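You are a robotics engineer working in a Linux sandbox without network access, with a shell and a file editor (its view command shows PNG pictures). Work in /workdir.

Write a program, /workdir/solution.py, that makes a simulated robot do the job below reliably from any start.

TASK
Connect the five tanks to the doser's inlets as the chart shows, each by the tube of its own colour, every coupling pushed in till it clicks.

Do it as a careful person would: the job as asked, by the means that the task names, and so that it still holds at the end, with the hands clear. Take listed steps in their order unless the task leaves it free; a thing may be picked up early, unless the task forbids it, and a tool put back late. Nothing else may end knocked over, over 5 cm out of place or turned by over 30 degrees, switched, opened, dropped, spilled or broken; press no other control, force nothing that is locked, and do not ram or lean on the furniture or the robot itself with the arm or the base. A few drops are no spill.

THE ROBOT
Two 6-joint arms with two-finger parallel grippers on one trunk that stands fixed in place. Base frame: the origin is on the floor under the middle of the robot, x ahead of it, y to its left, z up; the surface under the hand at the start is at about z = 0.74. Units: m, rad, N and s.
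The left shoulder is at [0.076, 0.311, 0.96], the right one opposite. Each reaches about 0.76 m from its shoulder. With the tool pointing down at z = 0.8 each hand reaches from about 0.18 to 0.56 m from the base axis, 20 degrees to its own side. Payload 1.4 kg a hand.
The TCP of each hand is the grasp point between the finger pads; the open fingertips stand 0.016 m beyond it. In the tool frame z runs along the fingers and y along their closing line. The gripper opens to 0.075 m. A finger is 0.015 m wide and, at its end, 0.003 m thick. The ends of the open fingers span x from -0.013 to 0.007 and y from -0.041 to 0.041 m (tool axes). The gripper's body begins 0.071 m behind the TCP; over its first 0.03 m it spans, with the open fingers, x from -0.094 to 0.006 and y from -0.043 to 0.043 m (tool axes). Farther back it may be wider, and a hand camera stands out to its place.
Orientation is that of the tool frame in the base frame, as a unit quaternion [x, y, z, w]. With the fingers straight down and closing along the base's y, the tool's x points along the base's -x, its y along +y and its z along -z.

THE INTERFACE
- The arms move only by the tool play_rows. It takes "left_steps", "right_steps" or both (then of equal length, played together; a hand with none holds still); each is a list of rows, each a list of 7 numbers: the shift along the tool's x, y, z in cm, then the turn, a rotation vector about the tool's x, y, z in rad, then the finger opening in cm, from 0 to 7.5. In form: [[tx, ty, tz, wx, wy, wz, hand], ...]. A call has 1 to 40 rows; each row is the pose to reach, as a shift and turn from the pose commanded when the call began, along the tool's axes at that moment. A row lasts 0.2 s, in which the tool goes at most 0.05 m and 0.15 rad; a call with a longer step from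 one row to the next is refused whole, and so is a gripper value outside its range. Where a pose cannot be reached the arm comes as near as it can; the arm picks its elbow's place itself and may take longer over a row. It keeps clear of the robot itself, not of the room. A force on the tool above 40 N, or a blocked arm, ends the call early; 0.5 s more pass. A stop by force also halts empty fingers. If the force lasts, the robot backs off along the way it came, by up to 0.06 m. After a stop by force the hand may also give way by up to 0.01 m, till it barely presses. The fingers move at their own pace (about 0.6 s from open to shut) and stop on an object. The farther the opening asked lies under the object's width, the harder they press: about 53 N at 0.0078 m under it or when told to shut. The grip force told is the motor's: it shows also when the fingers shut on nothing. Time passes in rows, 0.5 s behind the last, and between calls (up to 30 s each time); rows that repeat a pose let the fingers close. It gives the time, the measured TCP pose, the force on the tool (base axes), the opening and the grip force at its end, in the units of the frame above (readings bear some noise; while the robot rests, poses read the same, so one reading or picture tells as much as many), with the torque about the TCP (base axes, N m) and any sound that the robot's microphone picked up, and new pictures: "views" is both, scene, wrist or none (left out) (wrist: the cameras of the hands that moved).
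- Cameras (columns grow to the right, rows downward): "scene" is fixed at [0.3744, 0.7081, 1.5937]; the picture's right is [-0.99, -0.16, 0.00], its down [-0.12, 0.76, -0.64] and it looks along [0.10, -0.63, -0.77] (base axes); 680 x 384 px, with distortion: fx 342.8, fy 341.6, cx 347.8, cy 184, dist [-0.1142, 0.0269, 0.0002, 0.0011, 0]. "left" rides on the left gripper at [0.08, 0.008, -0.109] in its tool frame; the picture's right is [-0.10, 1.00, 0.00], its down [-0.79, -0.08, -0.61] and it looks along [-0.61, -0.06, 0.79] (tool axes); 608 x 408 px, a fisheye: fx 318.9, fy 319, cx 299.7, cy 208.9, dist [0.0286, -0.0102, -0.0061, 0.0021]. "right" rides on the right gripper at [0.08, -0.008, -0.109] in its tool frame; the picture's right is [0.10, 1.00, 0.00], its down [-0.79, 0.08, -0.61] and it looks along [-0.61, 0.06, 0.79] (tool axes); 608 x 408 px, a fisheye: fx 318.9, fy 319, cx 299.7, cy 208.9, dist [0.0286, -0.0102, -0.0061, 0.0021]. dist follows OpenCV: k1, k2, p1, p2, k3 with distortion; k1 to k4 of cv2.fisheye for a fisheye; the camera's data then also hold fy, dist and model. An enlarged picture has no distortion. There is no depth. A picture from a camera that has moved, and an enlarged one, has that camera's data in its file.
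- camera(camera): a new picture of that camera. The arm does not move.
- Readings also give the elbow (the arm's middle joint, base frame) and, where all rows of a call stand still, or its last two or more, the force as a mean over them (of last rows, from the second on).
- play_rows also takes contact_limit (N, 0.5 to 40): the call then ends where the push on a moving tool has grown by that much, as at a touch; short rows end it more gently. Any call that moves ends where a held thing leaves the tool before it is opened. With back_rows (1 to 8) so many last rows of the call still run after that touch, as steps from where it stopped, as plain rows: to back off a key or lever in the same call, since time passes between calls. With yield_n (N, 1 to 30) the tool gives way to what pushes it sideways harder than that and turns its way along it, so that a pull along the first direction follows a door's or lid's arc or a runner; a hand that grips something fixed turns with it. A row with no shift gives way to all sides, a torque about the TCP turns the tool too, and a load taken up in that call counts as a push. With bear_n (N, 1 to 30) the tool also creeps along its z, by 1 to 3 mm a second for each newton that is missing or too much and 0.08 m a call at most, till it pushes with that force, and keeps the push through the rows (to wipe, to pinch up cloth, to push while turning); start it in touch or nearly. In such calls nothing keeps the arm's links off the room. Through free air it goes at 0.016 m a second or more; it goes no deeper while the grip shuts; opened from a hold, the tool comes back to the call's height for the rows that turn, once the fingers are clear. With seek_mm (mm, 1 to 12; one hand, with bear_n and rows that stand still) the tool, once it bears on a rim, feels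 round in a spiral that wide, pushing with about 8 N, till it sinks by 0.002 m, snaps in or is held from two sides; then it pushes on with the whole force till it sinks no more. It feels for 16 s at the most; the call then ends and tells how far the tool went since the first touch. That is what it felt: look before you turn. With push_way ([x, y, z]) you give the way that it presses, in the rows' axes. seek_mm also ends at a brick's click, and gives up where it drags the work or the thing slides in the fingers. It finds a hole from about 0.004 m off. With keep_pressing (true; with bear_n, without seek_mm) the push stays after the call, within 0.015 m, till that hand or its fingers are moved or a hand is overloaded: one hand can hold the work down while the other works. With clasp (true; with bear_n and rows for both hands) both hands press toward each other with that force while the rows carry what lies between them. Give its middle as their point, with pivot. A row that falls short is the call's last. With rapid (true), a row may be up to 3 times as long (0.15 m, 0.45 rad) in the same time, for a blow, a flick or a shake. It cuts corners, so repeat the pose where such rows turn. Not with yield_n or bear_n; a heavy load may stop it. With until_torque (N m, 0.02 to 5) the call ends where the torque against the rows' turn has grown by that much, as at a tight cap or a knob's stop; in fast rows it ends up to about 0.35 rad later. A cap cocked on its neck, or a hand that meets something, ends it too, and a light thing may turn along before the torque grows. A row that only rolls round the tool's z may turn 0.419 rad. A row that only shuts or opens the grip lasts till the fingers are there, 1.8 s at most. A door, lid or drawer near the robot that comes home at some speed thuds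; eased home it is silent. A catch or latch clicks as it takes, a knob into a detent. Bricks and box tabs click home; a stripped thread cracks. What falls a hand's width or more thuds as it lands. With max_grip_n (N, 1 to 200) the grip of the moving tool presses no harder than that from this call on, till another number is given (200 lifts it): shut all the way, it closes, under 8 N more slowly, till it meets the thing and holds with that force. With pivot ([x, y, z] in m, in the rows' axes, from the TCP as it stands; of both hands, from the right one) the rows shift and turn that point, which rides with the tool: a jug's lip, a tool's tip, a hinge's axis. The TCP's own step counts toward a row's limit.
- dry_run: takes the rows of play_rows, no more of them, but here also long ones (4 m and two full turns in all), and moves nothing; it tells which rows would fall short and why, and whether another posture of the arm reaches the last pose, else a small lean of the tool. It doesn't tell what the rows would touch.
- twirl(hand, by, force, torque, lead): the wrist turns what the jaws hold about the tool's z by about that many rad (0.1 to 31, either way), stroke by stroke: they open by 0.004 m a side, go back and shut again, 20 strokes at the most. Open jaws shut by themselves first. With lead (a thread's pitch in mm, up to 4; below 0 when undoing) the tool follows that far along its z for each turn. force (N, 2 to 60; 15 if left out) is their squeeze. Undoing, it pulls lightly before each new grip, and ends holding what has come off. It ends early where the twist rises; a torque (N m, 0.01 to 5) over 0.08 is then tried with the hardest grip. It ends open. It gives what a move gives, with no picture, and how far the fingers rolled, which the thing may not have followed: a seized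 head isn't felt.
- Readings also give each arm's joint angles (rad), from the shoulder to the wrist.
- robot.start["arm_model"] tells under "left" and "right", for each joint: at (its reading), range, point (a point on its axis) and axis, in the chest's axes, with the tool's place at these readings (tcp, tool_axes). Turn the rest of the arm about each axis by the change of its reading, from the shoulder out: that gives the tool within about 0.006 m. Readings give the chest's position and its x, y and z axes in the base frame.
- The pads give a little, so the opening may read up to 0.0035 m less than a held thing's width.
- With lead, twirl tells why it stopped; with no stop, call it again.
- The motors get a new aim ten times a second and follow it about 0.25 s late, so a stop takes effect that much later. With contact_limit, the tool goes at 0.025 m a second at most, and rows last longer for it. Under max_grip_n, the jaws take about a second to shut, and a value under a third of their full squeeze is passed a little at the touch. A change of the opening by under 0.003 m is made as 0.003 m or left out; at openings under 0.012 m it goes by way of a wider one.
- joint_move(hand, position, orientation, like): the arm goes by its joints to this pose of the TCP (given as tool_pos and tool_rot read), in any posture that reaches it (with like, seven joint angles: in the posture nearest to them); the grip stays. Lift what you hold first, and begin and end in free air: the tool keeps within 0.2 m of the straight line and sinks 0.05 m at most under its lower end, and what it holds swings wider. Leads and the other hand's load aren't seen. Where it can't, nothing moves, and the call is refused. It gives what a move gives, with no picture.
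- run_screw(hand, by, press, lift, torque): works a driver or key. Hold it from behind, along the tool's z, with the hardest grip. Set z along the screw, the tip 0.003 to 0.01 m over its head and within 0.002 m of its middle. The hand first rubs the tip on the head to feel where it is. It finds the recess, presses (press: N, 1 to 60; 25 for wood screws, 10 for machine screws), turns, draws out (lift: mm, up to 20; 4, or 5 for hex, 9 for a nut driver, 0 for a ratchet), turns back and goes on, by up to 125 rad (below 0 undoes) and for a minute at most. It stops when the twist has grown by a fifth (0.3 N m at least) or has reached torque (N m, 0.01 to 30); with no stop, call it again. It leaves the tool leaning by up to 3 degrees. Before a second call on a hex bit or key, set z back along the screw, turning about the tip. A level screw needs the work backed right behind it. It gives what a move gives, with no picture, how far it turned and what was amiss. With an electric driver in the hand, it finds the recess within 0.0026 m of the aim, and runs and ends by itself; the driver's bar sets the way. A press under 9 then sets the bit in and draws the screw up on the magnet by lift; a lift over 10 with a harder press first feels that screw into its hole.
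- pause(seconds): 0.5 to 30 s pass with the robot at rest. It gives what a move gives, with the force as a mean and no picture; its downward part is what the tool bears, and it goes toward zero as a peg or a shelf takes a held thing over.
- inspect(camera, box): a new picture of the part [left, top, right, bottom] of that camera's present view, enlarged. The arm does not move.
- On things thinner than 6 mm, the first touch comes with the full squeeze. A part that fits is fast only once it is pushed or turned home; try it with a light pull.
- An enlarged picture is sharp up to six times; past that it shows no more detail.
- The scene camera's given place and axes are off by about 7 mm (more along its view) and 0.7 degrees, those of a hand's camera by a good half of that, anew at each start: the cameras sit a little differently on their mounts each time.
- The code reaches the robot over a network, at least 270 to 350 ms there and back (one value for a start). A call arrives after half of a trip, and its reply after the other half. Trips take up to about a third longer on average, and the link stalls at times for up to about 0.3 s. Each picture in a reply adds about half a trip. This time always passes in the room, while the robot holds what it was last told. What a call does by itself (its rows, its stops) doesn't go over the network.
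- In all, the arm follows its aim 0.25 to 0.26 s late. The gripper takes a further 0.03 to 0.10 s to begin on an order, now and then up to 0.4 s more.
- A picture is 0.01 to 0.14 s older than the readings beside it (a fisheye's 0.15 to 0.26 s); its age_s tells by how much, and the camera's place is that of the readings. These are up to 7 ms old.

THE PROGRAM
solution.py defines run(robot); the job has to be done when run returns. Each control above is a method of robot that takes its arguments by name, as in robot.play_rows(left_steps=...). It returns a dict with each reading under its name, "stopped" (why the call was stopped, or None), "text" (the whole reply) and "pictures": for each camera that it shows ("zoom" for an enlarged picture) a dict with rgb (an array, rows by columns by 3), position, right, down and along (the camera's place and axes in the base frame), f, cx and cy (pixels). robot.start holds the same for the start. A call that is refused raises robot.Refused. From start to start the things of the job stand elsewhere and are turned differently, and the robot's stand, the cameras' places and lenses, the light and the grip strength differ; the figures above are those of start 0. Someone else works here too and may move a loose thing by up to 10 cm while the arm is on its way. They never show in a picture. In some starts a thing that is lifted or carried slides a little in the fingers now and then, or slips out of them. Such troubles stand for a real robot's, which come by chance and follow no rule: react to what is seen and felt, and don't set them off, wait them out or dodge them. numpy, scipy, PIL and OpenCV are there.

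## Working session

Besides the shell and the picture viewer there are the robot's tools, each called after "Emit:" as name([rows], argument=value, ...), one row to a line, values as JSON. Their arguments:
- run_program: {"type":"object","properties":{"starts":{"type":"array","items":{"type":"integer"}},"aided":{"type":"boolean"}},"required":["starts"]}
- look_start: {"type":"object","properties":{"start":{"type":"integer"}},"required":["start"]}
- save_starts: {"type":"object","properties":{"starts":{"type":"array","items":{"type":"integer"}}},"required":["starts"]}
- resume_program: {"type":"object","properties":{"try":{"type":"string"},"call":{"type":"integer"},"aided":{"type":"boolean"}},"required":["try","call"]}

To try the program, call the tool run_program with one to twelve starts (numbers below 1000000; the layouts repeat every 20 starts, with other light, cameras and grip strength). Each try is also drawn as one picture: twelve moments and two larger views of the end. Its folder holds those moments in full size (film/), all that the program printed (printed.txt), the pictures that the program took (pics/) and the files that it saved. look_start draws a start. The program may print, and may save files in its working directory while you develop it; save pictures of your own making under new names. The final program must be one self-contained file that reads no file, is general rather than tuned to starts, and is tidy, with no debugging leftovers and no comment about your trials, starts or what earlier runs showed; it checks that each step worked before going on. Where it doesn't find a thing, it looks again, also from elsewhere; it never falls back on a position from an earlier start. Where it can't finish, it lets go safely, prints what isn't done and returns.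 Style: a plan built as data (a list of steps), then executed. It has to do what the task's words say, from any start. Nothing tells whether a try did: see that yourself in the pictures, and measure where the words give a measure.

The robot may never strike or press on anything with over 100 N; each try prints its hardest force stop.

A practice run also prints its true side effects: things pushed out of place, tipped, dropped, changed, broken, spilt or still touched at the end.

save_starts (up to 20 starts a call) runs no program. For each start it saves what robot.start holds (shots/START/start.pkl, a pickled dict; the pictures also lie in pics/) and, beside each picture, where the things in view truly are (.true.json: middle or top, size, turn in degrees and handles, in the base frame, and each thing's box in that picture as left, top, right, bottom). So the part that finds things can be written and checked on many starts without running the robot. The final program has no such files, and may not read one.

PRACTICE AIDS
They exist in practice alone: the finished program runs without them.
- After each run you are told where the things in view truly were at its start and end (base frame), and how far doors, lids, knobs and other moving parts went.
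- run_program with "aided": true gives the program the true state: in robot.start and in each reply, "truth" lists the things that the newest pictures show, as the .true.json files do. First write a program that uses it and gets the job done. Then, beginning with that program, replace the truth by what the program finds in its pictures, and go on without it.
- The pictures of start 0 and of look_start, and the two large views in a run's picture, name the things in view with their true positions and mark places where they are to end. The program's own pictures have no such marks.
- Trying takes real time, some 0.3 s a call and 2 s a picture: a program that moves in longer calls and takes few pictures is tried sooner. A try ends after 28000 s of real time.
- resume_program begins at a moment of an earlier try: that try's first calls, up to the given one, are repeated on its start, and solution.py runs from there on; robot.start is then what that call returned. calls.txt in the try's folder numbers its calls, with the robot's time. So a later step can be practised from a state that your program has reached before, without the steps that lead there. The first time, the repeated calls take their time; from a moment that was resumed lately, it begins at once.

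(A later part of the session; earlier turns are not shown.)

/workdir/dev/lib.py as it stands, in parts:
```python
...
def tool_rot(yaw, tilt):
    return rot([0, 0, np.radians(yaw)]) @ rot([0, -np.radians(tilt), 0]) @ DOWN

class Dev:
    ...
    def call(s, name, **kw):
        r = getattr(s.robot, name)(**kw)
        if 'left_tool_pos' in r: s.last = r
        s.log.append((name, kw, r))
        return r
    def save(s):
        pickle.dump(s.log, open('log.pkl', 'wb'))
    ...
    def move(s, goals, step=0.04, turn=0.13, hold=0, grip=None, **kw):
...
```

```bash
cd /workdir; ls runs/003_start0 runs/003_start0/pics | tr '\n' ' '; cat runs/003_start0/calls.txt | cut -c1-200; cat > dev/mont.py <<'EOF'
import sys,cv2,numpy as np
out,cols,scale=sys.argv[1],int(sys.argv[2]),float(sys.argv[3])
ims=[]
for f in sys.argv[4:]:
    im=cv2.imread(f); im=cv2.resize(im,None,fx=scale,fy=scale,interpolation=cv2.INTER_CUBIC if scale>1 else cv2.INTER_AREA)
    cv2.putText(im,f.split('/')[-1][:-4],(5,18),0,0.55,(0,0,255),1); ims.append(im)
H=max(i.shape[0] for i in ims);W=max(i.shape[1] for i in ims)
ims=[np.pad(i,((0,H-i.shape[0]),(0,W-i.shape[1]),(0,0))) for i in ims]
while len(ims)%cols: ims.append(ims[0]*0)
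cv2.imwrite(out,np.vstack([np.hstack(ims[r:r+cols]) for r in range(0,len(ims),cols)]))
EOF
cd runs/003_start0/pics; python3 /workdir/dev/mont.py /workdir/tmp/a.jpg 3 1 $(ls *_left.png | head -9);  python3 /workdir/dev/mont.py /workdir/tmp/b.jpg 3 1 $(ls *_right.png|head -9)
```

```text
runs/003_start0: calls.txt film film.png log.pkl pics printed.txt solution.py  runs/003_start0/pics: 000_left.json 000_left.png 000_right.json 000_right.png 000_scene.json 000_scene.png 001_left.json 001_left.png 001_right.json 001_right.png 001_scene.json 001_scene.png 002_left.json 002_left.png 002_right.json 002_right.png 002_scene.json 002_scene.png 003_left.json 003_left.png 003_right.json 003_right.png 003_scene.json 003_scene.png 004_left.json 004_left.png 004_right.json 004_right.png 004_scene.json 004_scene.png 005_left.json 005_left.png 005_right.json 005_right.png 005_scene.json 005_scene.png 006_zoom.json 006_zoom.png 007_zoom.json 007_zoom.png 008_left.json 008_left.png 008_right.json 008_right.png 009_left.json 009_left.png 009_right.json 009_right.png 011_left.json 011_left.png 011_right.json 011_right.png 011_scene.json 011_scene.png 012_zoom.json 012_zoom.png 013_zoom.json 013_zoom.png 1 1.9 s play_rows
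2 4.0 s play_rows
3 6.5 s play_rows
4 8.9 s play_rows
5 10.7 s play_rows
6 11.4 s inspect
7 11.9 s inspect
8 14.4 s play_rows
9 17.4 s play_rows
10 21.5 s play_rows
11 22.3 s inspect
12 22.8 s inspect
```

View /workdir/tmp/a.jpg

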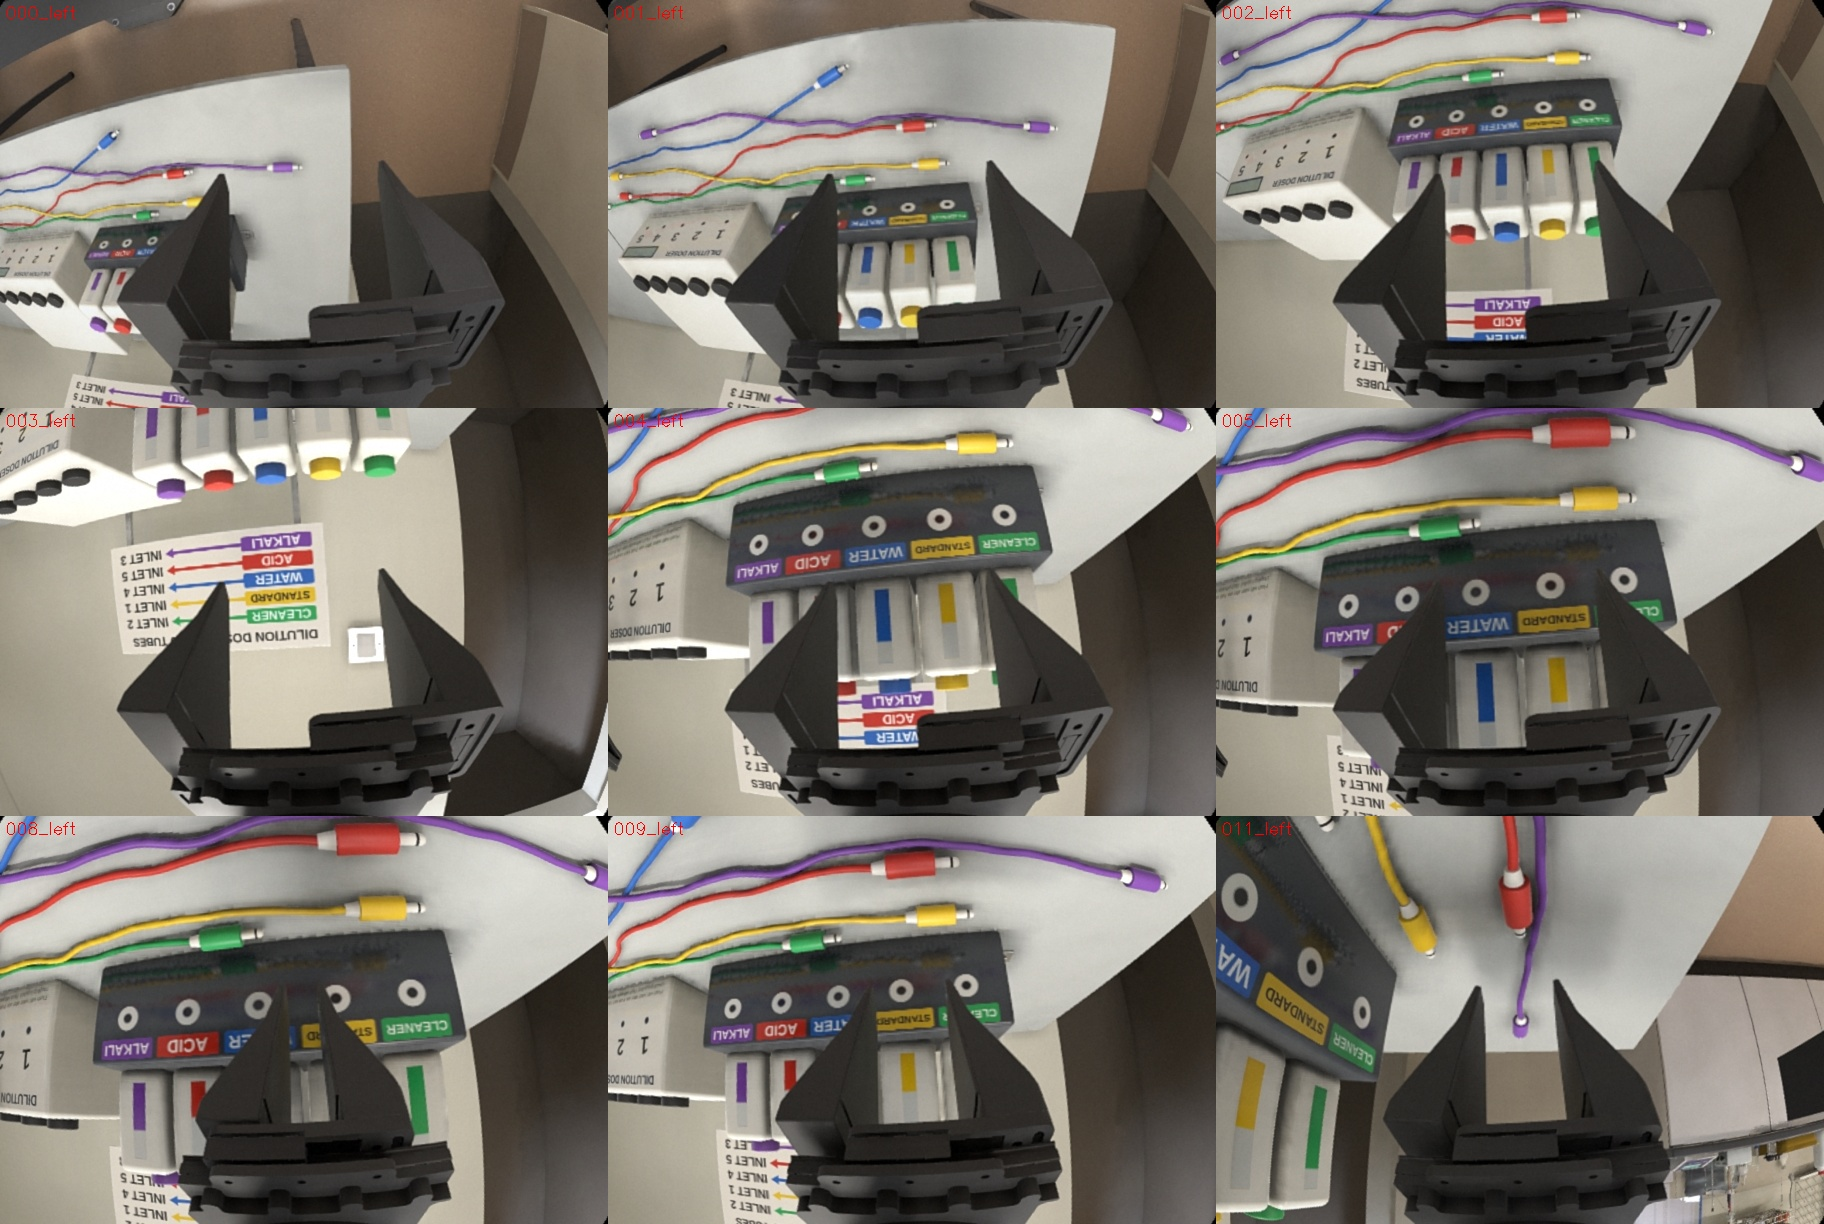

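View /workdir/tmp/b.jpg

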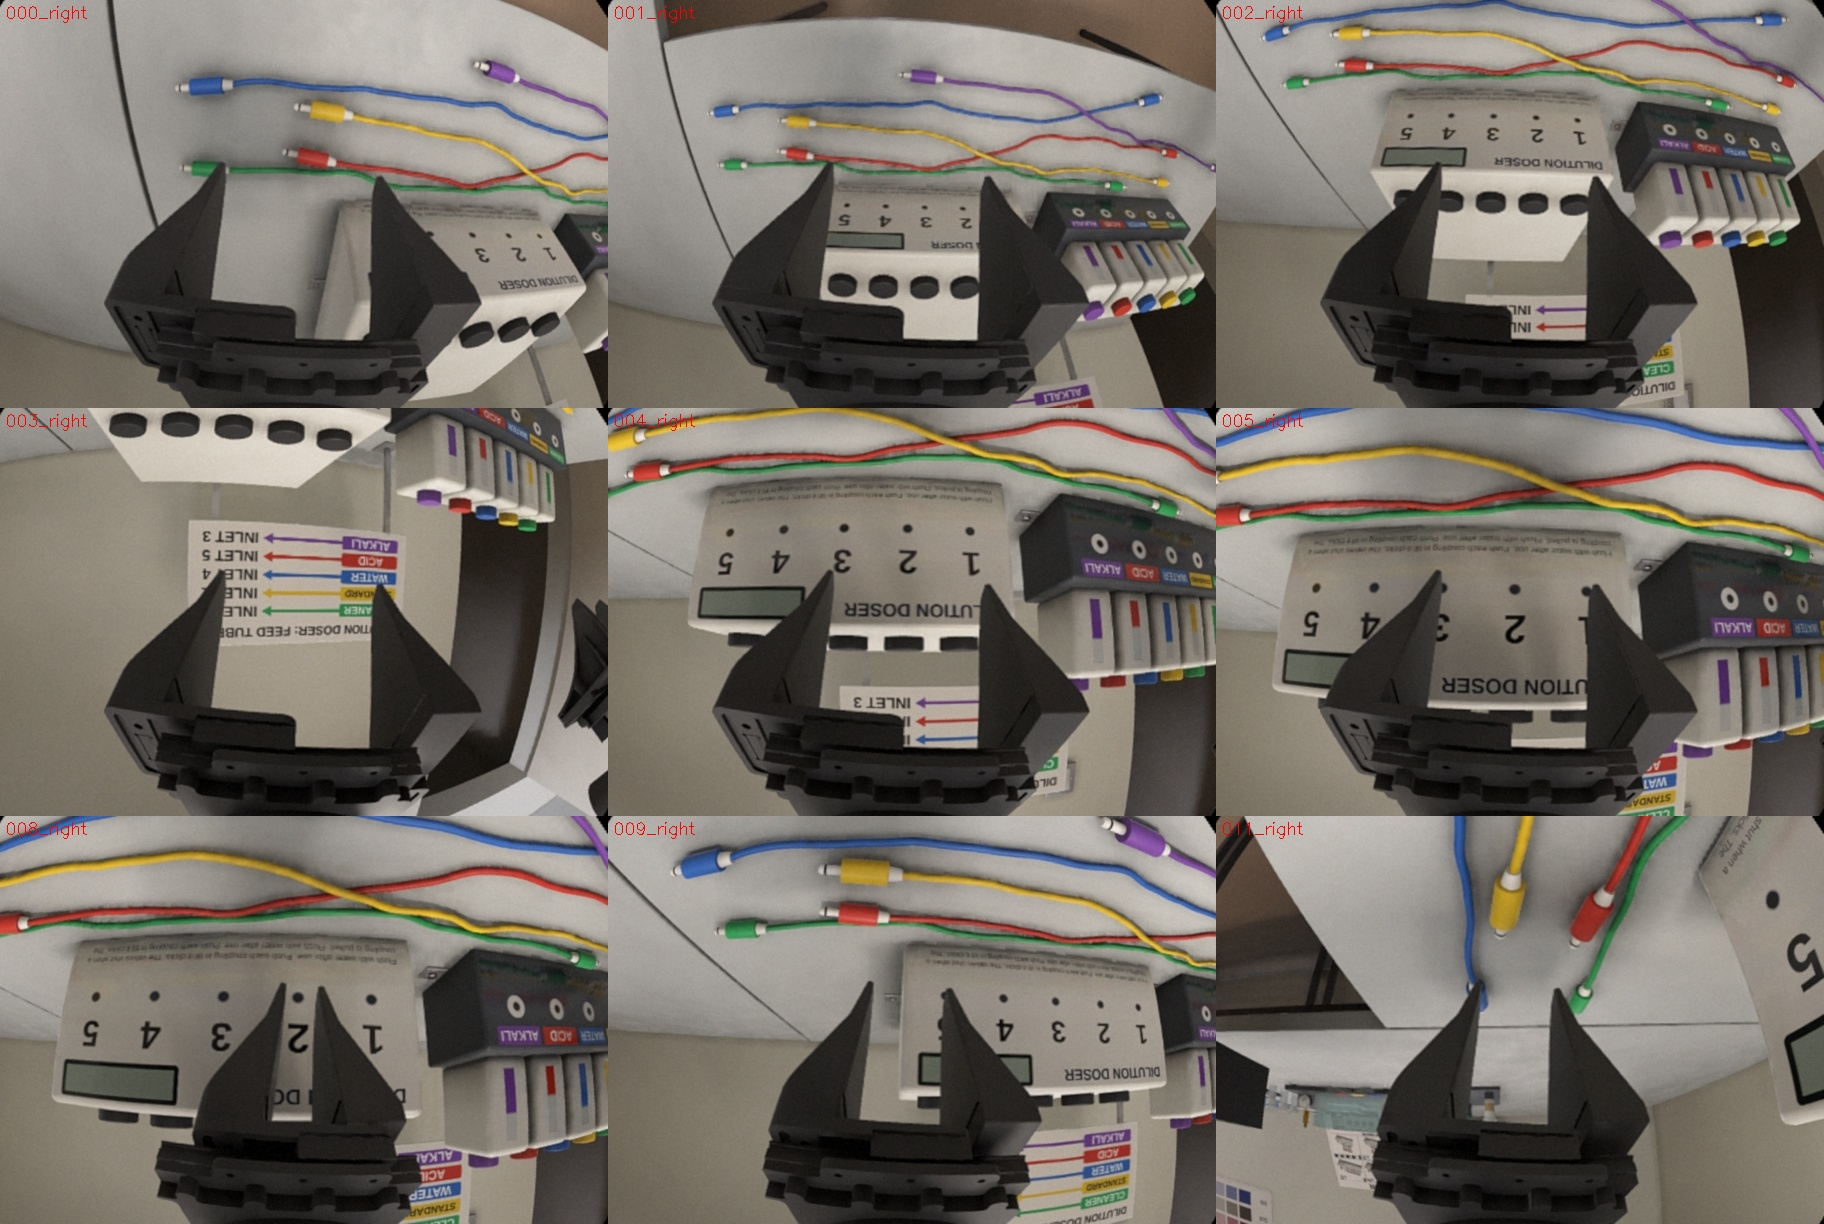

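```bash
cd /workdir/runs/003_start0/pics; python3 /workdir/dev/mont.py /workdir/tmp/a.jpg 2 1.2 *zoom.png; cat 006_zoom.json; echo; python3 -c "
import pickle
L=pickle.load(open('../log.pkl','rb'))
for n,kw,r in L[5:7]:
    print(n,{k:v for k,v in r.items() if k not in('pictures','truth','text')}); print(r['text']); print({c:p['rgb'].shape for c,p in r['pictures'].items()})
print(str(L[5][2]['truth'])[:900])
"
```

```text
{"position": [0.3149, 0.2571, 0.8529], "right": [0.0723, 0.9953, 0.0646], "down": [0.3019, -0.0836, 0.9497], "along": [0.9506, -0.0491, -0.3066], "f": 1166.2, "cx": 302.5, "cy": 395.8, "age_s": 0.259}
play_rows {'stopped': None, 'clock': 10.7, 'left_tool_pos': [0.4429, 0.2498, 0.8083], 'left_tool_rot': [-0.002, 0.955, 0.006, 0.296], 'left_contact_force': [-1.4, -0.7, 0.8], 'left_torque': [0.02, 0.03, 0.02], 'left_width': 0.075, 'left_finger_force': 0.0, 'left_joint angles': [0.159, 0.342, 0.0, 2.248, -0.04, 1.672, 0.131], 'left_elbow': [0.167, 0.283, 1.2089], 'right_tool_pos': [0.4471, -0.0712, 0.8132], 'right_tool_rot': [0.002, 0.953, -0.003, 0.302], 'right_contact_force': [-2.6, -0.9, 0.1], 'right_torque': [-0.03, -0.01, -0.03], 'right_width': 0.075, 'right_finger_force': 0.1, 'right_joint angles': [0.613, 0.55, 0.0, 1.878, 0.195, 1.913, 0.525], 'right_elbow': [0.189, -0.209, 1.1851], "left joints allow a turn about the tool's z of": [2.269, -1.92], "right joints allow a turn about the tool's z of": [1.571, -2.618], 'chest position': [-0.0001, 0.0001, 0.96], 'chest axes': [[1.0, 0.0, 0.0], [0.0, 1.0, 0.0], [0.0, 0.0, 1.0]]}
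clock: 10.7
left_tool_pos: [0.4429, 0.2498, 0.8083]
left_tool_rot: [-0.002, 0.955, 0.006, 0.296]
left_contact_force: [-1.4, -0.7, 0.8]
left_torque: [0.02, 0.03, 0.02]
left_width: 0.075
left_finger_force: 0.0
left_joint angles: [0.159, 0.342, 0.0, 2.248, -0.04, 1.672, 0.131]
left_elbow: [0.167, 0.283, 1.2089]
right_tool_pos: [0.4471, -0.0712, 0.8132]
right_tool_rot: [0.002, 0.953, -0.003, 0.302]
right_contact_force: [-2.6, -0.9, 0.1]
right_torque: [-0.03, -0.01, -0.03]
right_width: 0.075
right_finger_force: 0.1
right_joint angles: [0.613, 0.55, 0.0, 1.878, 0.195, 1.913, 0.525]
right_elbow: [0.189, -0.209, 1.1851]
left joints allow a turn about the tool's z of: [2.269, -1.92]
right joints allow a turn about the tool's z of: [1.571, -2.618]
chest position: [-0.0001, 0.0001, 0.96]
chest axes: [[1.0, 0.0, 0.0], [0.0, 1.0, 0.0], [0.0, 0.0, 1.0]]
{'scene': (384, 680, 3), 'right': (408, 608, 3), 'left': (408, 608, 3)}
inspect {'stopped': None, '3.66 times; it has an f, cx and cy of its own': ''}
3.66 times; it has an f, cx and cy of its own
{'zoom': (608, 608, 3)}
[{'name': 'green tube', 'centre': [0.478, -0.095, 0.743], 'corners': [[0.482, 0.175, 0.747], [0.482, 0.175, 0.747], [0.472, -0.365, 0.747], [0.472, -0.365, 0.747]], 'top_z': 0.747}, {'name': 'green coupling', 'centre': [0.483, 0.198, 0.747], 'size': [0.015, 0.015, 0.05], 'yaw': -1.0, 'tilt': 90, 'foot_top_z': [0.74, 0.755]}, {'name': 'green coupling', 'centre': [0.471, -0.388, 0.747], 'size': [0.015, 0.015, 0.05], 'yaw': -1.0, 'tilt': 90, 'foot_top_z': [0.74, 0.755]}, {'name': 'yellow tube', 'centre': [0.446, 0.011, 0.744], 'corners': [[0.466, 0.279, 0.747], [0.41, -0.256, 0.747], [0.41, -0.256, 0.747], [0.466, 0.279, 0.747]], 'top_z': 0.748}, {'name': 'yellow coupling', 'centre': [0.467, 0.302, 0.747], 'size': [0.015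, 0.015, 0.05], 'yaw': -2.0, 'tilt': 90, 'foot_top_z': [0.738, 0.756]}, {'name': 'yellow coupling', 'centre': [0.407, -0.279, 0.747], 'size': [0.015, 0.015, 0.05], 'yaw': -6
```

View /workdir/tmp/a.jpg

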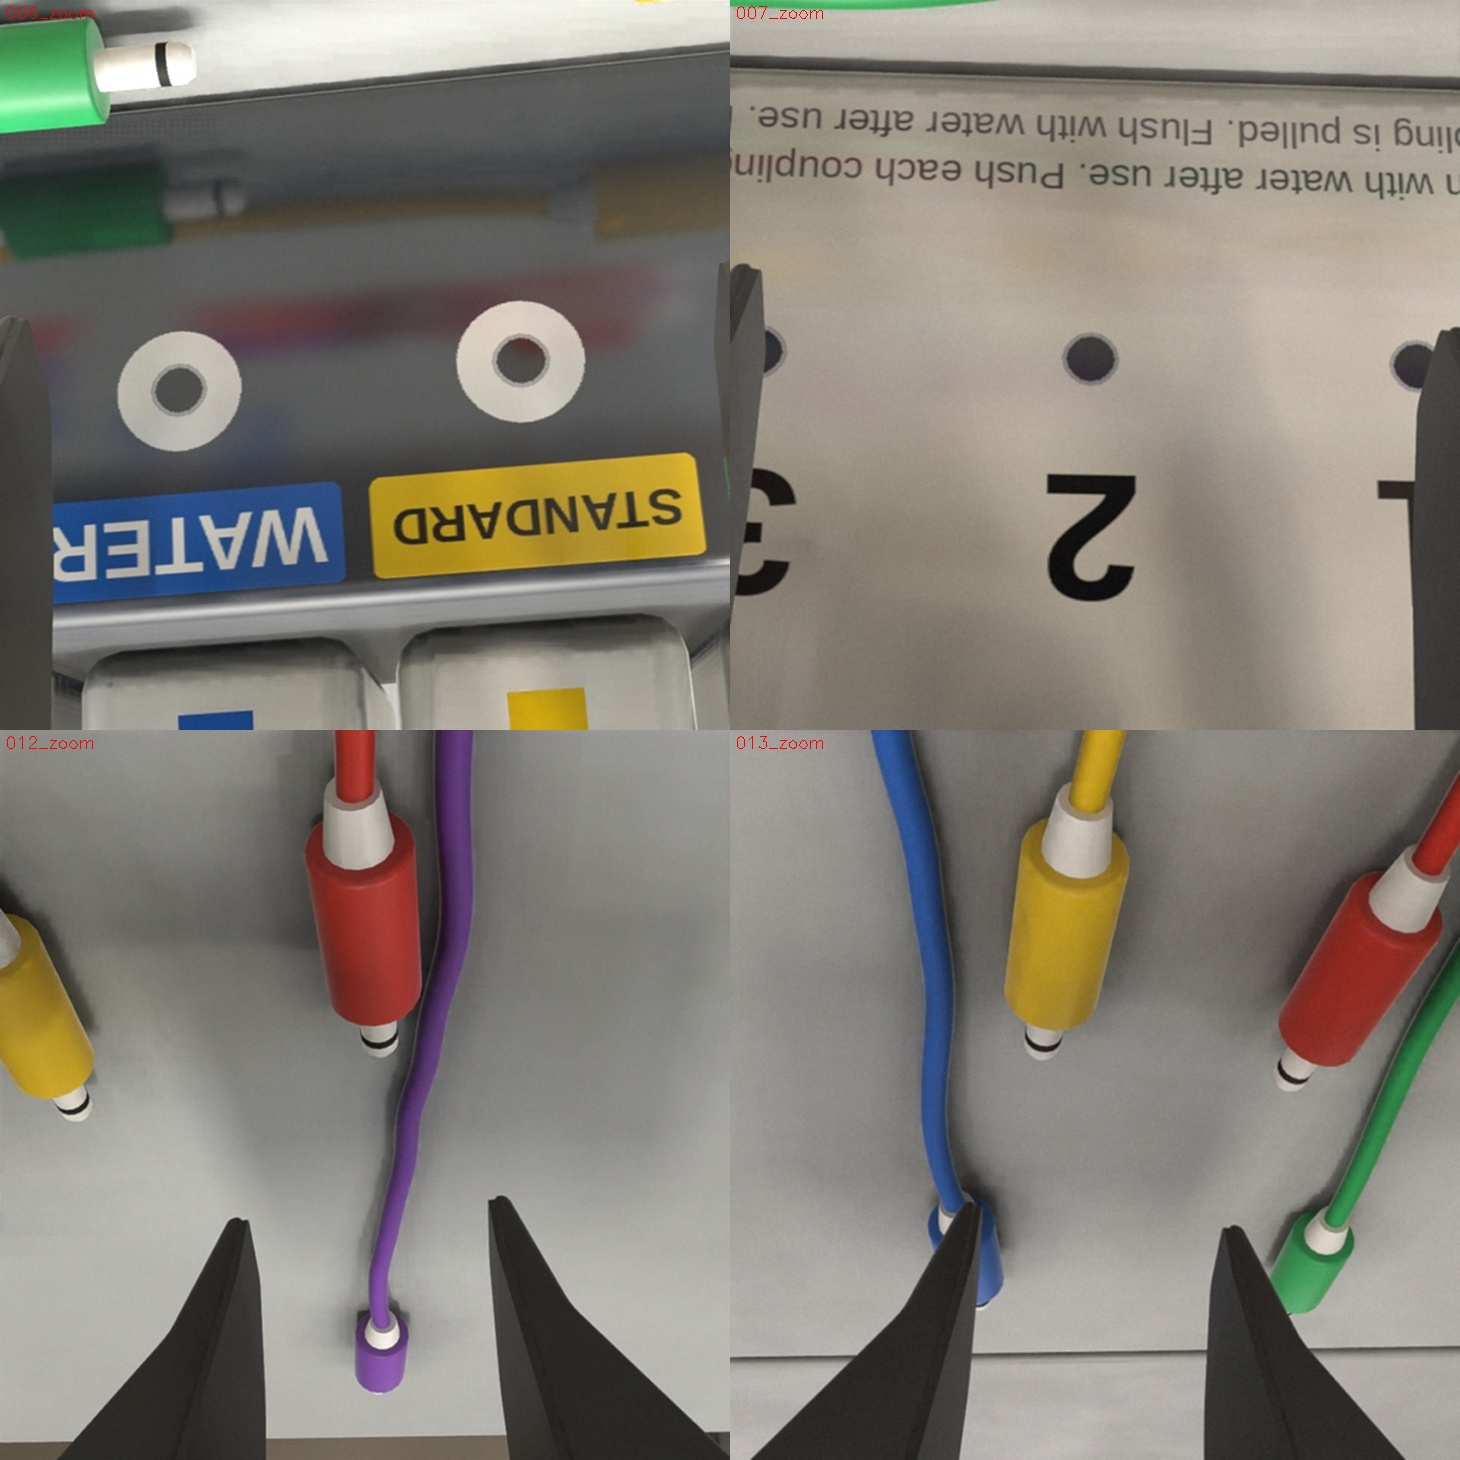

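```bash
cd /workdir; cat > dev/geo.py <<'EOF'
import numpy as np, cv2, pickle
from scipy.spatial.transform import Rotation as Rot
from scipy.optimize import least_squares
def rot(v): return Rot.from_rotvec(v).as_matrix()
def rotvec(R): return Rot.from_matrix(R).as_rotvec()
class Cam:
    def __init__(s,p):
        s.p=np.array(p['position'],float); R=np.array([p['right'],p['down'],p['along']],float).T
        u,_,vt=np.linalg.svd(R); s.R=u@vt
        s.f=np.array([p['f'],p.get('fy',p['f'])]); s.c=np.array([p['cx'],p['cy']]); s.model=p.get('model'); s.d=np.array(p.get('dist',[])); s.rgb=p.get('rgb')
    def proj_c(s,X):
        if s.model=='fisheye':
            r=np.hypot(X[...,0],X[...,1])+1e-12; t=np.arctan2(r,X[...,2]); t2=t*t; k=s.d
            return X[...,:2]*(t*(1+t2*(k[0]+t2*(k[1]+t2*(k[2]+t2*k[3]))))/r)[...,None]*s.f+s.c
        x=X[...,:2]/X[...,2:]
        if s.model=='radial':
            r2=(x*x).sum(-1,keepdims=True); x=x*(1+s.d[0]*r2+s.d[1]*r2*r2)
        return x*s.f+s.c
    def proj(s,X): return s.proj_c((np.asarray(X)-s.p)@s.R)
    def ray_c(s,uv):
        x=(np.asarray(uv,float)-s.c)/s.f
        if s.model=='fisheye':
            r=np.linalg.norm(x,axis=-1)+1e-12; t=r.copy(); k=s.d
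            for _ in range(8):
                t2=t*t; t=r/(1+t2*(k[0]+t2*(k[1]+t2*(k[2]+t2*k[3]))))
            return np.concatenate([x*(np.sin(t)/r)[...,None],np.cos(t)[...,None]],-1)
        if s.model=='radial':
            x0=x
            for _ in range(10):
                r2=(x*x).sum(-1,keepdims=True); x=x0/(1+s.d[0]*r2+s.d[1]*r2*r2)
        v=np.concatenate([x,np.ones_like(x[...,:1])],-1); return v/np.linalg.norm(v,axis=-1,keepdims=True)
    def ray(s,uv): return s.ray_c(uv)@s.R.T
def fk(m,q,chest=(0,0,0.96)):
    R=np.eye(3);t=np.zeros(3);ax=[];pt=[]
    for i in range(7):
        a=np.array(m['axis'][i]);p=np.array(m['point'][i])
        if not a.any(): ax.append(a);pt.append(R@p+t+chest);continue
        a=a/np.linalg.norm(a); ax.append(R@a);pt.append(R@p+t+chest)
        Q=rot(a*(q[i]-m['at'][i])); t=t+R@(p-Q@p); R=R@Q
    return R@m['tcp']+t+chest,R@np.array(m['tool_axes']).T,np.array(ax),np.array(pt)
EOF
cat > tmp/t1.py <<'EOF'
import sys; sys.path.insert(0,'dev')
from geo import *
np.set_printoptions(precision=4,suppress=True,linewidth=200)
L=pickle.load(open('runs/003_start0/log.pkl','rb'))
M=L[0][2]['arm_model']
for h in ('left','right'):
    p,R,ax,pt=fk(M[h],[0,0,0,np.pi/2,np.pi/2,np.pi/2,0]); print(h,p,'\n',R,'\n',np.c_[ax,pt])
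    for n,kw,r in L:
        if h+'_tool_pos' not in r: continue
        p,R,_,_=fk(M[h],r[h+'_joint angles']); Rr=Rot.from_quat(r[h+'_tool_rot']).as_matrix()
        c=Cam(r['pictures'][h]) if h in r['pictures'] else None
        print((p-r[h+'_tool_pos'])*1000,np.degrees(rotvec(R@Rr.T)), Rr.T@(c.p-r[h+'_tool_pos']),rotvec(Rr.T@c.R))
for i in range(6):
    s=pickle.load(open(f'shots/{i}/start.pkl','rb'))
    for h in ('left','right'):
        c=Cam(s['pictures'][h]);Rr=Rot.from_quat(s[h+'_tool_rot']).as_matrix()
        print(i,h,Rr.T@(c.p-s[h+'_tool_pos']),rotvec(Rr.T@c.R),c.f,c.c,c.d,c.rgb.shape)
EOF
python3 tmp/t1.py
```

```text
left [0.281  0.3    1.0437] 
 [[-1. -0.  0.]
 [ 0.  1. -0.]
 [-0. -0. -1.]] 
 [[ 0.      0.     -1.      0.06    0.3     0.9191]
 [ 0.0001  1.      0.      0.08    0.3     0.96  ]
 [ 0.      0.      0.      0.08    0.3     0.96  ]
 [ 0.0001  1.     -0.      0.08    0.3     1.224 ]
 [ 0.0001  1.      0.      0.3251  0.3     1.284 ]
 [ 1.     -0.     -0.0001  0.3645  0.3001  1.21  ]
 [-0.      0.      1.      0.325   0.3     1.1747]]
[-0.1889 -0.4038  0.1252] [-0.0112  0.0132  0.0642] [ 0.0805  0.0083 -0.1091] [-0.4964 -0.5472  1.5995]
[-0.236  -0.2904  0.1234] [ 0.0038 -0.047  -0.0006] [ 0.0809  0.0082 -0.1092] [-0.497  -0.5483  1.6008]
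[ 0.1364 -0.4764  0.3766] [-0.0113 -0.0608 -0.0227] [ 0.081   0.0085 -0.1095] [-0.4971 -0.5472  1.6013]
[ 0.0186 -0.1098  0.1142] [ 0.009  -0.034  -0.0092] [ 0.0804  0.0083 -0.1095] [-0.4972 -0.547   1.6017]
[-0.2818  0.3068 -0.3732] [ 0.0118 -0.0343 -0.0854] [ 0.0809  0.0086 -0.1095] [-0.497  -0.5486  1.6011]
[-0.3738  0.0731 -0.3966] [-0.0028  0.1174 -0.0755] [ 0.0805  0.0089 -0.1093] [-0.4957 -0.5471  1.6011]
[ 0.0175 -0.4542 -0.0631] [-0.0233  0.0156 -0.1051] [ 0.0809  0.0084 -0.1094] [-0.4962 -0.5479  1.6019]
[-0.1137  0.0844 -0.0604] [-0.023   0.0346  0.0079] [ 0.0809  0.0083 -0.1094] [-0.4959 -0.547   1.6007]
[-0.2761 -0.1722  0.1914] [ 0.023   0.0268 -0.0038] [ 0.0796  0.0085 -0.109 ] [-0.497  -0.5475  1.6012]
right [ 0.281  -0.3     1.0437] 
 [[-1.     -0.0001  0.    ]
 [-0.0001  1.      0.    ]
 [-0.     -0.0001 -1.    ]] 
 [[ 0.      0.      1.      0.06   -0.3     0.9191]
 [-0.      1.      0.      0.08   -0.3     0.96  ]
 [ 0.      0.      0.      0.08   -0.3     0.96  ]
 [-0.      1.     -0.      0.08   -0.3     1.224 ]
 [-0.      1.     -0.      0.325  -0.2999  1.284 ]
 [-1.     -0.     -0.0001  0.3645 -0.3     1.2101]
 [ 0.      0.     -1.      0.325  -0.3     1.1748]]
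[-0.6086 -0.1698 -0.2049] [-0.0675  0.0807  0.1261] [ 0.0799 -0.0075 -0.1084] [-0.5338 -0.4848  1.4125]
[0.0264 0.2172 0.1386] [ 0.0601 -0.0169  0.006 ] [ 0.0796 -0.0077 -0.1084] [-0.5328 -0.4832  1.4162]
[ 0.3724  0.2442 -0.1209] [ 0.1071  0.0035 -0.0311] [ 0.0802 -0.0073 -0.1085] [-0.5339 -0.4842  1.4153]
[ 0.4373 -0.0668  0.136 ] [ 0.0783 -0.1034 -0.1103] [ 0.0808 -0.0073 -0.1084] [-0.5355 -0.4844  1.4148]
[ 0.1506 -0.1466 -0.3593] [ 0.0612 -0.0144  0.0234] [ 0.0803 -0.0077 -0.1084] [-0.535  -0.4835  1.4149]
[0.0198 0.6639 0.2252] [0.0414 0.069  0.0515] [ 0.0801 -0.0071 -0.1086] [-0.5331 -0.4827  1.4142]
[-0.2196  0.3936 -0.0677] [ 0.0197 -0.0503  0.1068] [ 0.0807 -0.0075 -0.1083] [-0.5349 -0.4839  1.4145]
[0.6569 0.0164 0.3917] [ 0.0309 -0.0771  0.1063] [ 0.0803 -0.0074 -0.1084] [-0.5343 -0.4828  1.4133]
[-0.3298 -0.2221 -0.5188] [-0.0577  0.1052 -0.0803] [ 0.0808 -0.0073 -0.1087] [-0.5348 -0.4848  1.4155]
0 left [ 0.0805  0.0083 -0.1091] [-0.4964 -0.5472  1.5995] [318.9 319. ] [299.7 208.9] [ 0.0286 -0.0102 -0.0061  0.0021] (408, 608, 3)
0 right [ 0.0799 -0.0075 -0.1084] [-0.5338 -0.4848  1.4125] [318.9 319. ] [299.7 208.9] [ 0.0286 -0.0102 -0.0061  0.0021] (408, 608, 3)
1 left [ 0.0828  0.0083 -0.1076] [-0.4963 -0.546   1.602 ] [318.9 319. ] [299.7 208.9] [ 0.0286 -0.0102 -0.0061  0.0021] (408, 608, 3)
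1 right [ 0.0802 -0.0074 -0.1086] [-0.5359 -0.4837  1.4163] [318.9 319. ] [299.7 208.9] [ 0.0286 -0.0102 -0.0061  0.0021] (408, 608, 3)
2 left [ 0.0795  0.008  -0.1093] [-0.4956 -0.5474  1.601 ] [318.9 319. ] [299.7 208.9] [ 0.0286 -0.0102 -0.0061  0.0021] (408, 608, 3)
2 right [ 0.0797 -0.0079 -0.1085] [-0.5316 -0.4825  1.4147] [318.9 319. ] [299.7 208.9] [ 0.0286 -0.0102 -0.0061  0.0021] (408, 608, 3)
3 left [ 0.0809  0.0075 -0.1091] [-0.4957 -0.547   1.6001] [318.9 319. ] [299.7 208.9] [ 0.0286 -0.0102 -0.0061  0.0021] (408, 608, 3)
3 right [ 0.0803 -0.0074 -0.1083] [-0.5324 -0.4849  1.4143] [318.9 319. ] [299.7 208.9] [ 0.0286 -0.0102 -0.0061  0.0021] (408, 608, 3)
4 left [ 0.0805  0.0088 -0.1089] [-0.4971 -0.5475  1.6028] [318.9 319. ] [299.7 208.9] [ 0.0286 -0.0102 -0.0061  0.0021] (408, 608, 3)
4 right [ 0.0796 -0.0073 -0.108 ] [-0.533  -0.4837  1.4164] [318.9 319. ] [299.7 208.9] [ 0.0286 -0.0102 -0.0061  0.0021] (408, 608, 3)
5 left [ 0.08    0.0066 -0.1089] [-0.4977 -0.5472  1.6013] [318.9 319. ] [299.7 208.9] [ 0.0286 -0.0102 -0.0061  0.0021] (408, 608, 3)
5 right [ 0.0808 -0.008  -0.1083] [-0.533  -0.4861  1.4169] [318.9 319. ] [299.7 208.9] [ 0.0286 -0.0102 -0.0061  0.0021] (408, 608, 3)
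```

View /workdir/tmp/m_left0.jpg

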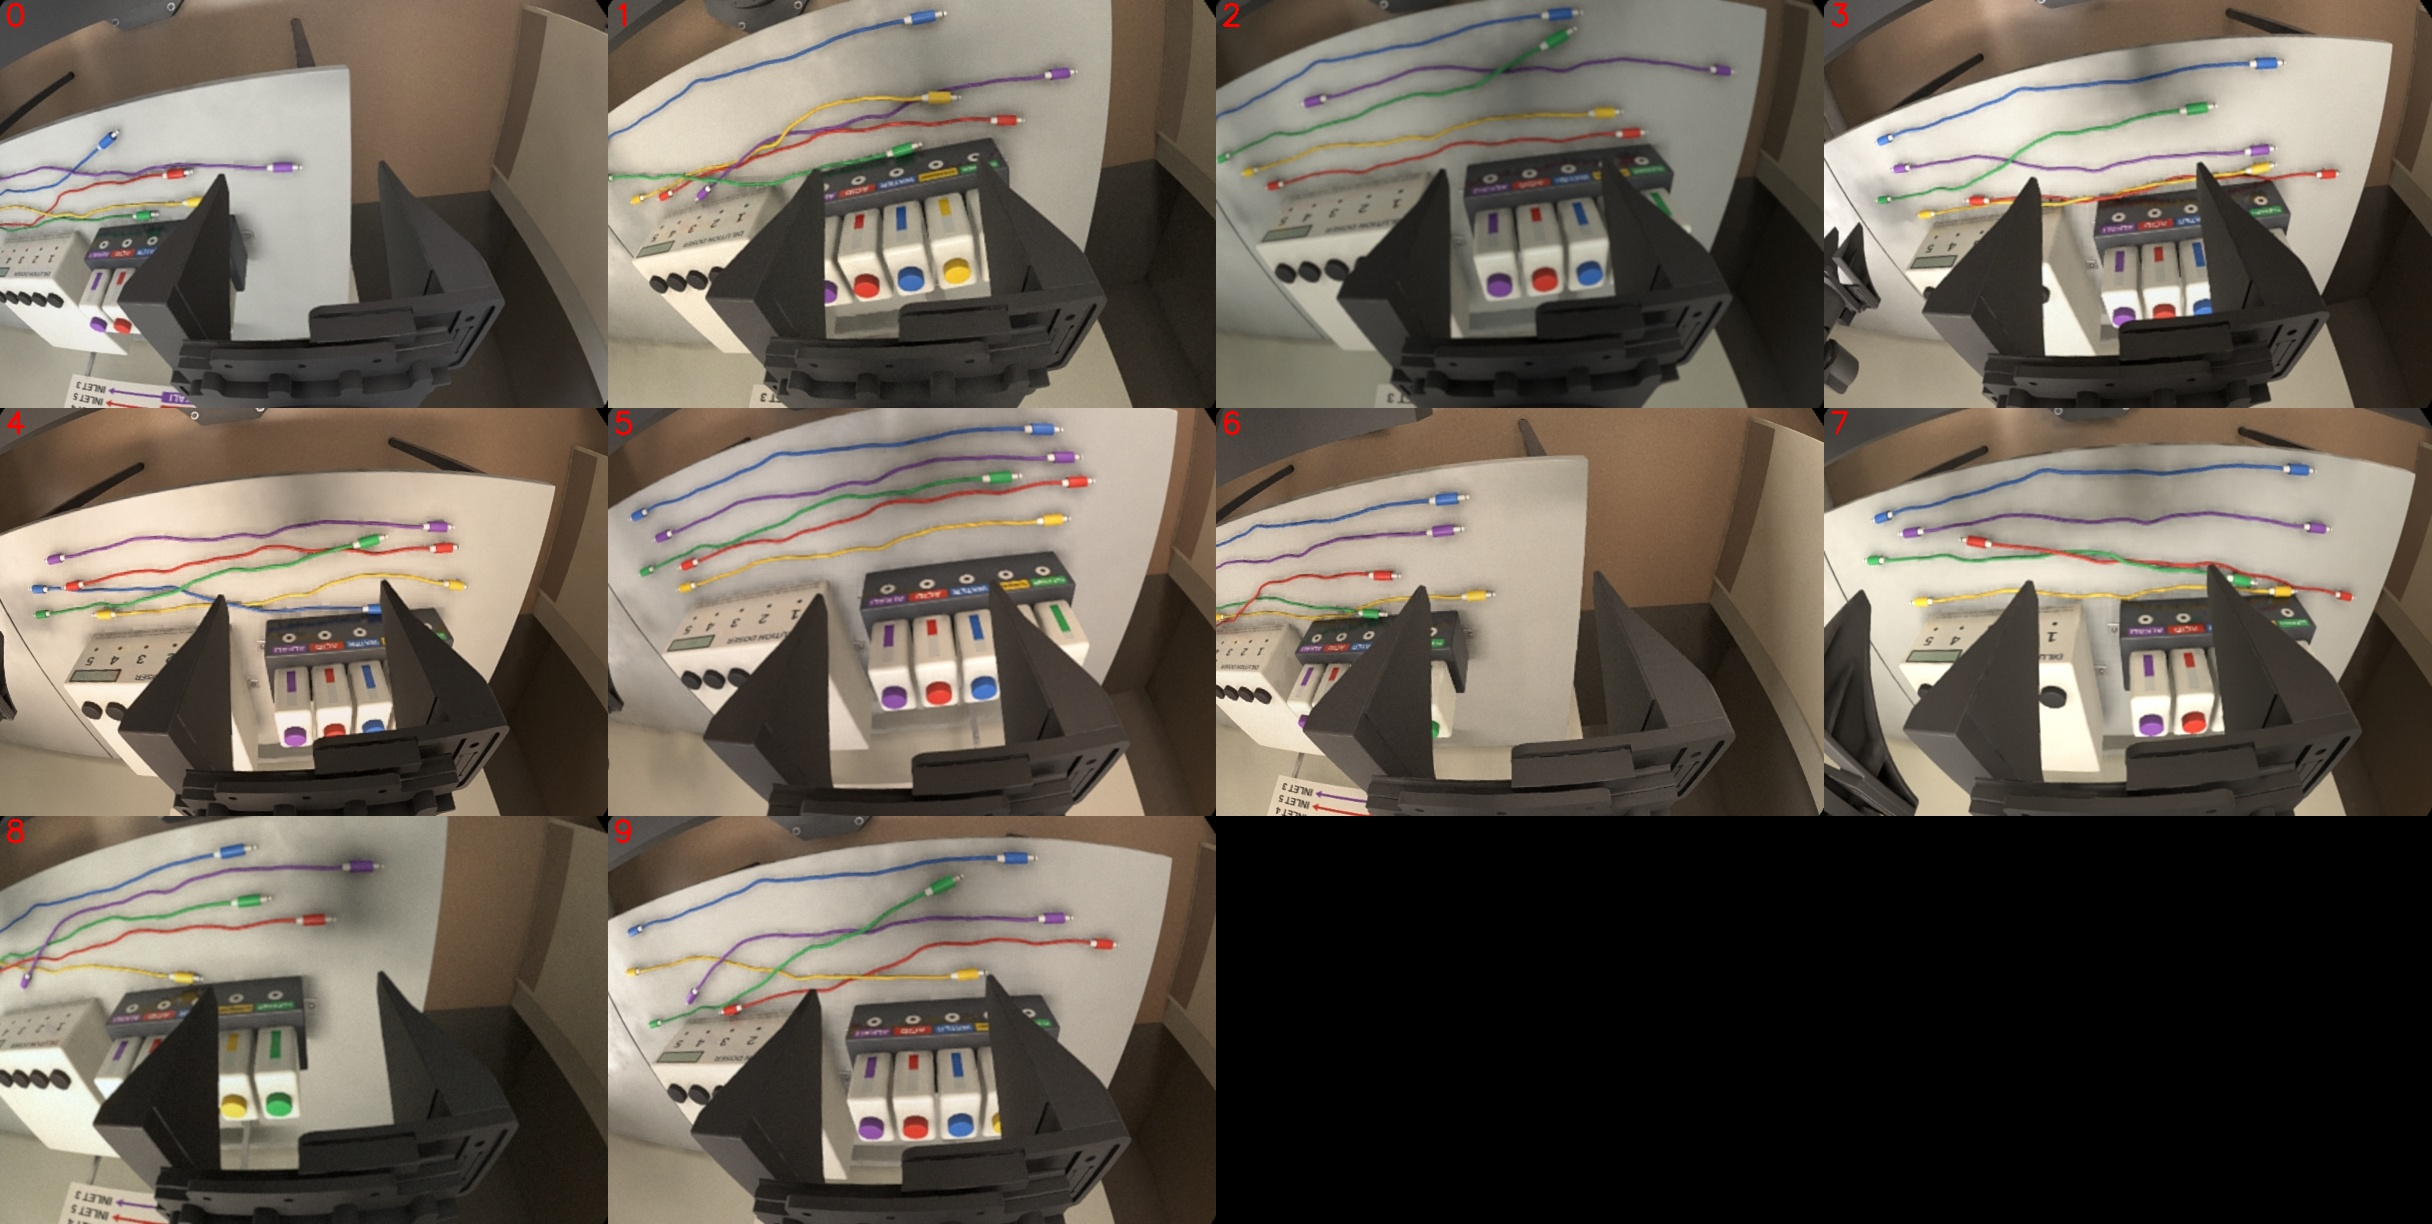

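```bash
cd /workdir; python3 -c "
import pickle,json,numpy as np,cv2
L=pickle.load(open('runs/003_start0/log.pkl','rb'))
print([any('box' in t for t in r.get('truth',[])) for n,k,r in L])
print([len(r.get('truth',[])) for n,k,r in L])
print(L[8][2]['truth'][-3:])
print(L[8][2]['pictures']['left'].keys())
for i in range(20):
  s=pickle.load(open(f'shots/{i}/start.pkl','rb'))
  for c in ('left','right'):
    im=s['pictures'][c]['rgb']; out=[]
    hsv=cv2.cvtColor(im,cv2.COLOR_RGB2HSV_FULL)
    d={}
    for t in json.load(open(f'shots/{i}/pics/000_{c}.true.json'))['things']:
      if 'coupling' in t['name'] and 'box' in t:
        l,tp,r,b=t['box']
        if l<0 or tp<0 or r>607 or b>407: continue
        px=hsv[tp:b+1,l:r+1].reshape(-1,3); px=px[px[:,1]>=np.percentile(px[:,1],80)]
        m=np.median(px,0)
        if m[1]>d.get(t['name'][0],[0,0])[1]: d[t['name'][0]]=m
    if c=='left':print(i,c,' '.join(f'{k}:{v[0]*360/256:3.0f},{v[1]/255:.2f},{v[2]:3.0f}' for k,v in sorted(d.items())))
"
```

```text
[False, False, False, False, False, False, False, False, False, False, False, False, False]
[15, 15, 15, 12, 14, 14, 14, 14, 14, 15, 14, 14, 14]
[{'name': 'purple tube', 'centre': [0.382, 0.16, 0.744], 'corners': [[0.419, 0.427, 0.747], [0.349, -0.107, 0.747], [0.349, -0.107, 0.747], [0.419, 0.427, 0.747]], 'top_z': 0.748}, {'name': 'purple coupling', 'centre': [0.421, 0.45, 0.747], 'size': [0.015, 0.015, 0.05], 'yaw': -7.0, 'tilt': 90, 'foot_top_z': [0.738, 0.756]}, {'name': 'purple coupling', 'centre': [0.348, -0.13, 0.747], 'size': [0.015, 0.015, 0.05], 'yaw': -4.0, 'tilt': 90, 'foot_top_z': [0.738, 0.756]}]
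dict_keys(['position', 'right', 'down', 'along', 'f', 'cx', 'cy', 'fy', 'dist', 'model', 'age_s', 'rgb'])
0 left b:218,0.63,201 g:139,0.58,164 p:277,0.45,182 r:  4,0.70,199 y: 48,0.67,226
1 left b:218,0.55,160 g:135,0.62,128 p:283,0.46,144 r:  7,0.72,228 y: 45,0.73,187
2 left b:218,0.63,119 g:136,0.61,101 p:277,0.48,111 r:  6,0.71,157 y: 46,0.75,172
3 left b:218,0.60,195 g:134,0.56,158 p:280,0.45,194 r:  6,0.75,210 y: 48,0.70,249
4 left b:217,0.58,156 g:128,0.55,173 p:294,0.45,172 r:  6,0.73,228 y: 45,0.76,221
5 left b:219,0.55,161 g:131,0.54,158 p:283,0.47,145 r:  6,0.74,213 y: 44,0.76,234
6 left b:218,0.57,170 g:129,0.55,138 p:290,0.45,150 r:  6,0.73,206 y: 45,0.70,227
7 left b:218,0.58,173 g:134,0.59,175 p:284,0.45,165 r:  6,0.75,206 y: 45,0.76,244
8 left b:217,0.57,160 g:131,0.54,153 p:281,0.45, 99 r:  6,0.70,145 y: 48,0.64,207
9 left b:218,0.59,153 g:132,0.57,120 p:285,0.46,152 r:  6,0.74,201 y: 45,0.75,219
10 left b:219,0.57, 99 g:129,0.55, 91 p:288,0.47,109 r:  7,0.78,144 y: 44,0.77,170
11 left b:219,0.59,182 g:138,0.58,144 p:277,0.48,160 r:  4,0.70,212 y: 44,0.73,222
12 left b:219,0.50,156 g:121,0.49,136 p:301,0.42,110 r:  6,0.73,167 y: 39,0.75,233
13 left b:218,0.56,206 g:131,0.55,182 p:290,0.46,176 r:  6,0.74,233 y: 46,0.71,254
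14 left b:219,0.59,238 g:136,0.52,231 p:283,0.48,204 r:  6,0.67,248 y: 52,0.65,255
15 left b:218,0.50,184 g:122,0.48,182 p:308,0.43,166 r:  7,0.75,204
16 left b:219,0.51,176 g:122,0.47,186 p:302,0.45,172 r:  6,0.76,248 y: 44,0.71,251
17 left b:219,0.61,173 g:135,0.59,134 p:283,0.48,175 r:  4,0.70,200 y: 45,0.75,223
18 left b:218,0.60,176 g:134,0.57,160 p:284,0.47,180 r:  6,0.68,205 y: 46,0.64,229
19 left b:218,0.62,186 g:138,0.57,168 p:277,0.50,170 r:  4,0.72,226 y: 45,0.71,224
```

```bash
cd /workdir; cat > dev/e2.py <<'EOF'
def run(robot):
    d = Dev(robot)
    rng = np.random.default_rng(1)
    d.move({'left': ([0.33, 0.28, 1.0], tool_rot(0, 0)), 'right': ([0.33, -0.15, 1.0], tool_rot(0, 0))}, views='wrist', hold=2)
    def P(yaw, tilt, x, y, z):
        return {'left': ([x, 0.08 + y, z], tool_rot(yaw, tilt)), 'right': ([x, 0.04 - y, z], tool_rot(-yaw, tilt))}
    seq = []
    for k in range(8): seq.append(P(rng.uniform(-15, 15), rng.uniform(0, 25), rng.uniform(.28, .40), rng.uniform(.12, .3), rng.uniform(.9, 1.02)))
    for k in range(8): seq.append(P(rng.uniform(-10, 10), rng.uniform(28, 42), rng.uniform(.36, .45), rng.uniform(.1, .27), rng.uniform(.80, .86)))
    for k in range(4): seq.append(P(rng.uniform(20, 50), rng.uniform(10, 35), rng.uniform(.33, .40), rng.uniform(.15, .3), rng.uniform(.86, .95)))
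    for k in range(8): seq.append(P(rng.uniform(65, 92), rng.uniform(5, 35), rng.uniform(.33, .43), rng.uniform(.24, .34), rng.uniform(.86, .95)))
    for g in seq:
        d.move(g, views='wrist', hold=2)
    d.move(P(0, 35, .43, .17, .82), views='wrist', hold=2)
    for ax in range(3):
        for s in [2, 2, 2, 2, -2, -2, -2, -2, -2, -2, 2, 2]:
            g = {h: (d.cmd[h][0] + np.eye(3)[ax] * s / 1000, d.cmd[h][1]) for h in d.cmd}
            d.move(g, views='wrist', hold=2)
    for h in d.cmd:
        d.call('inspect', camera=h, box=[190, 60, 420, 290])
    d.save()
EOF
cat dev/lib.py dev/e2.py > solution.py
```

```text
(no output)
```

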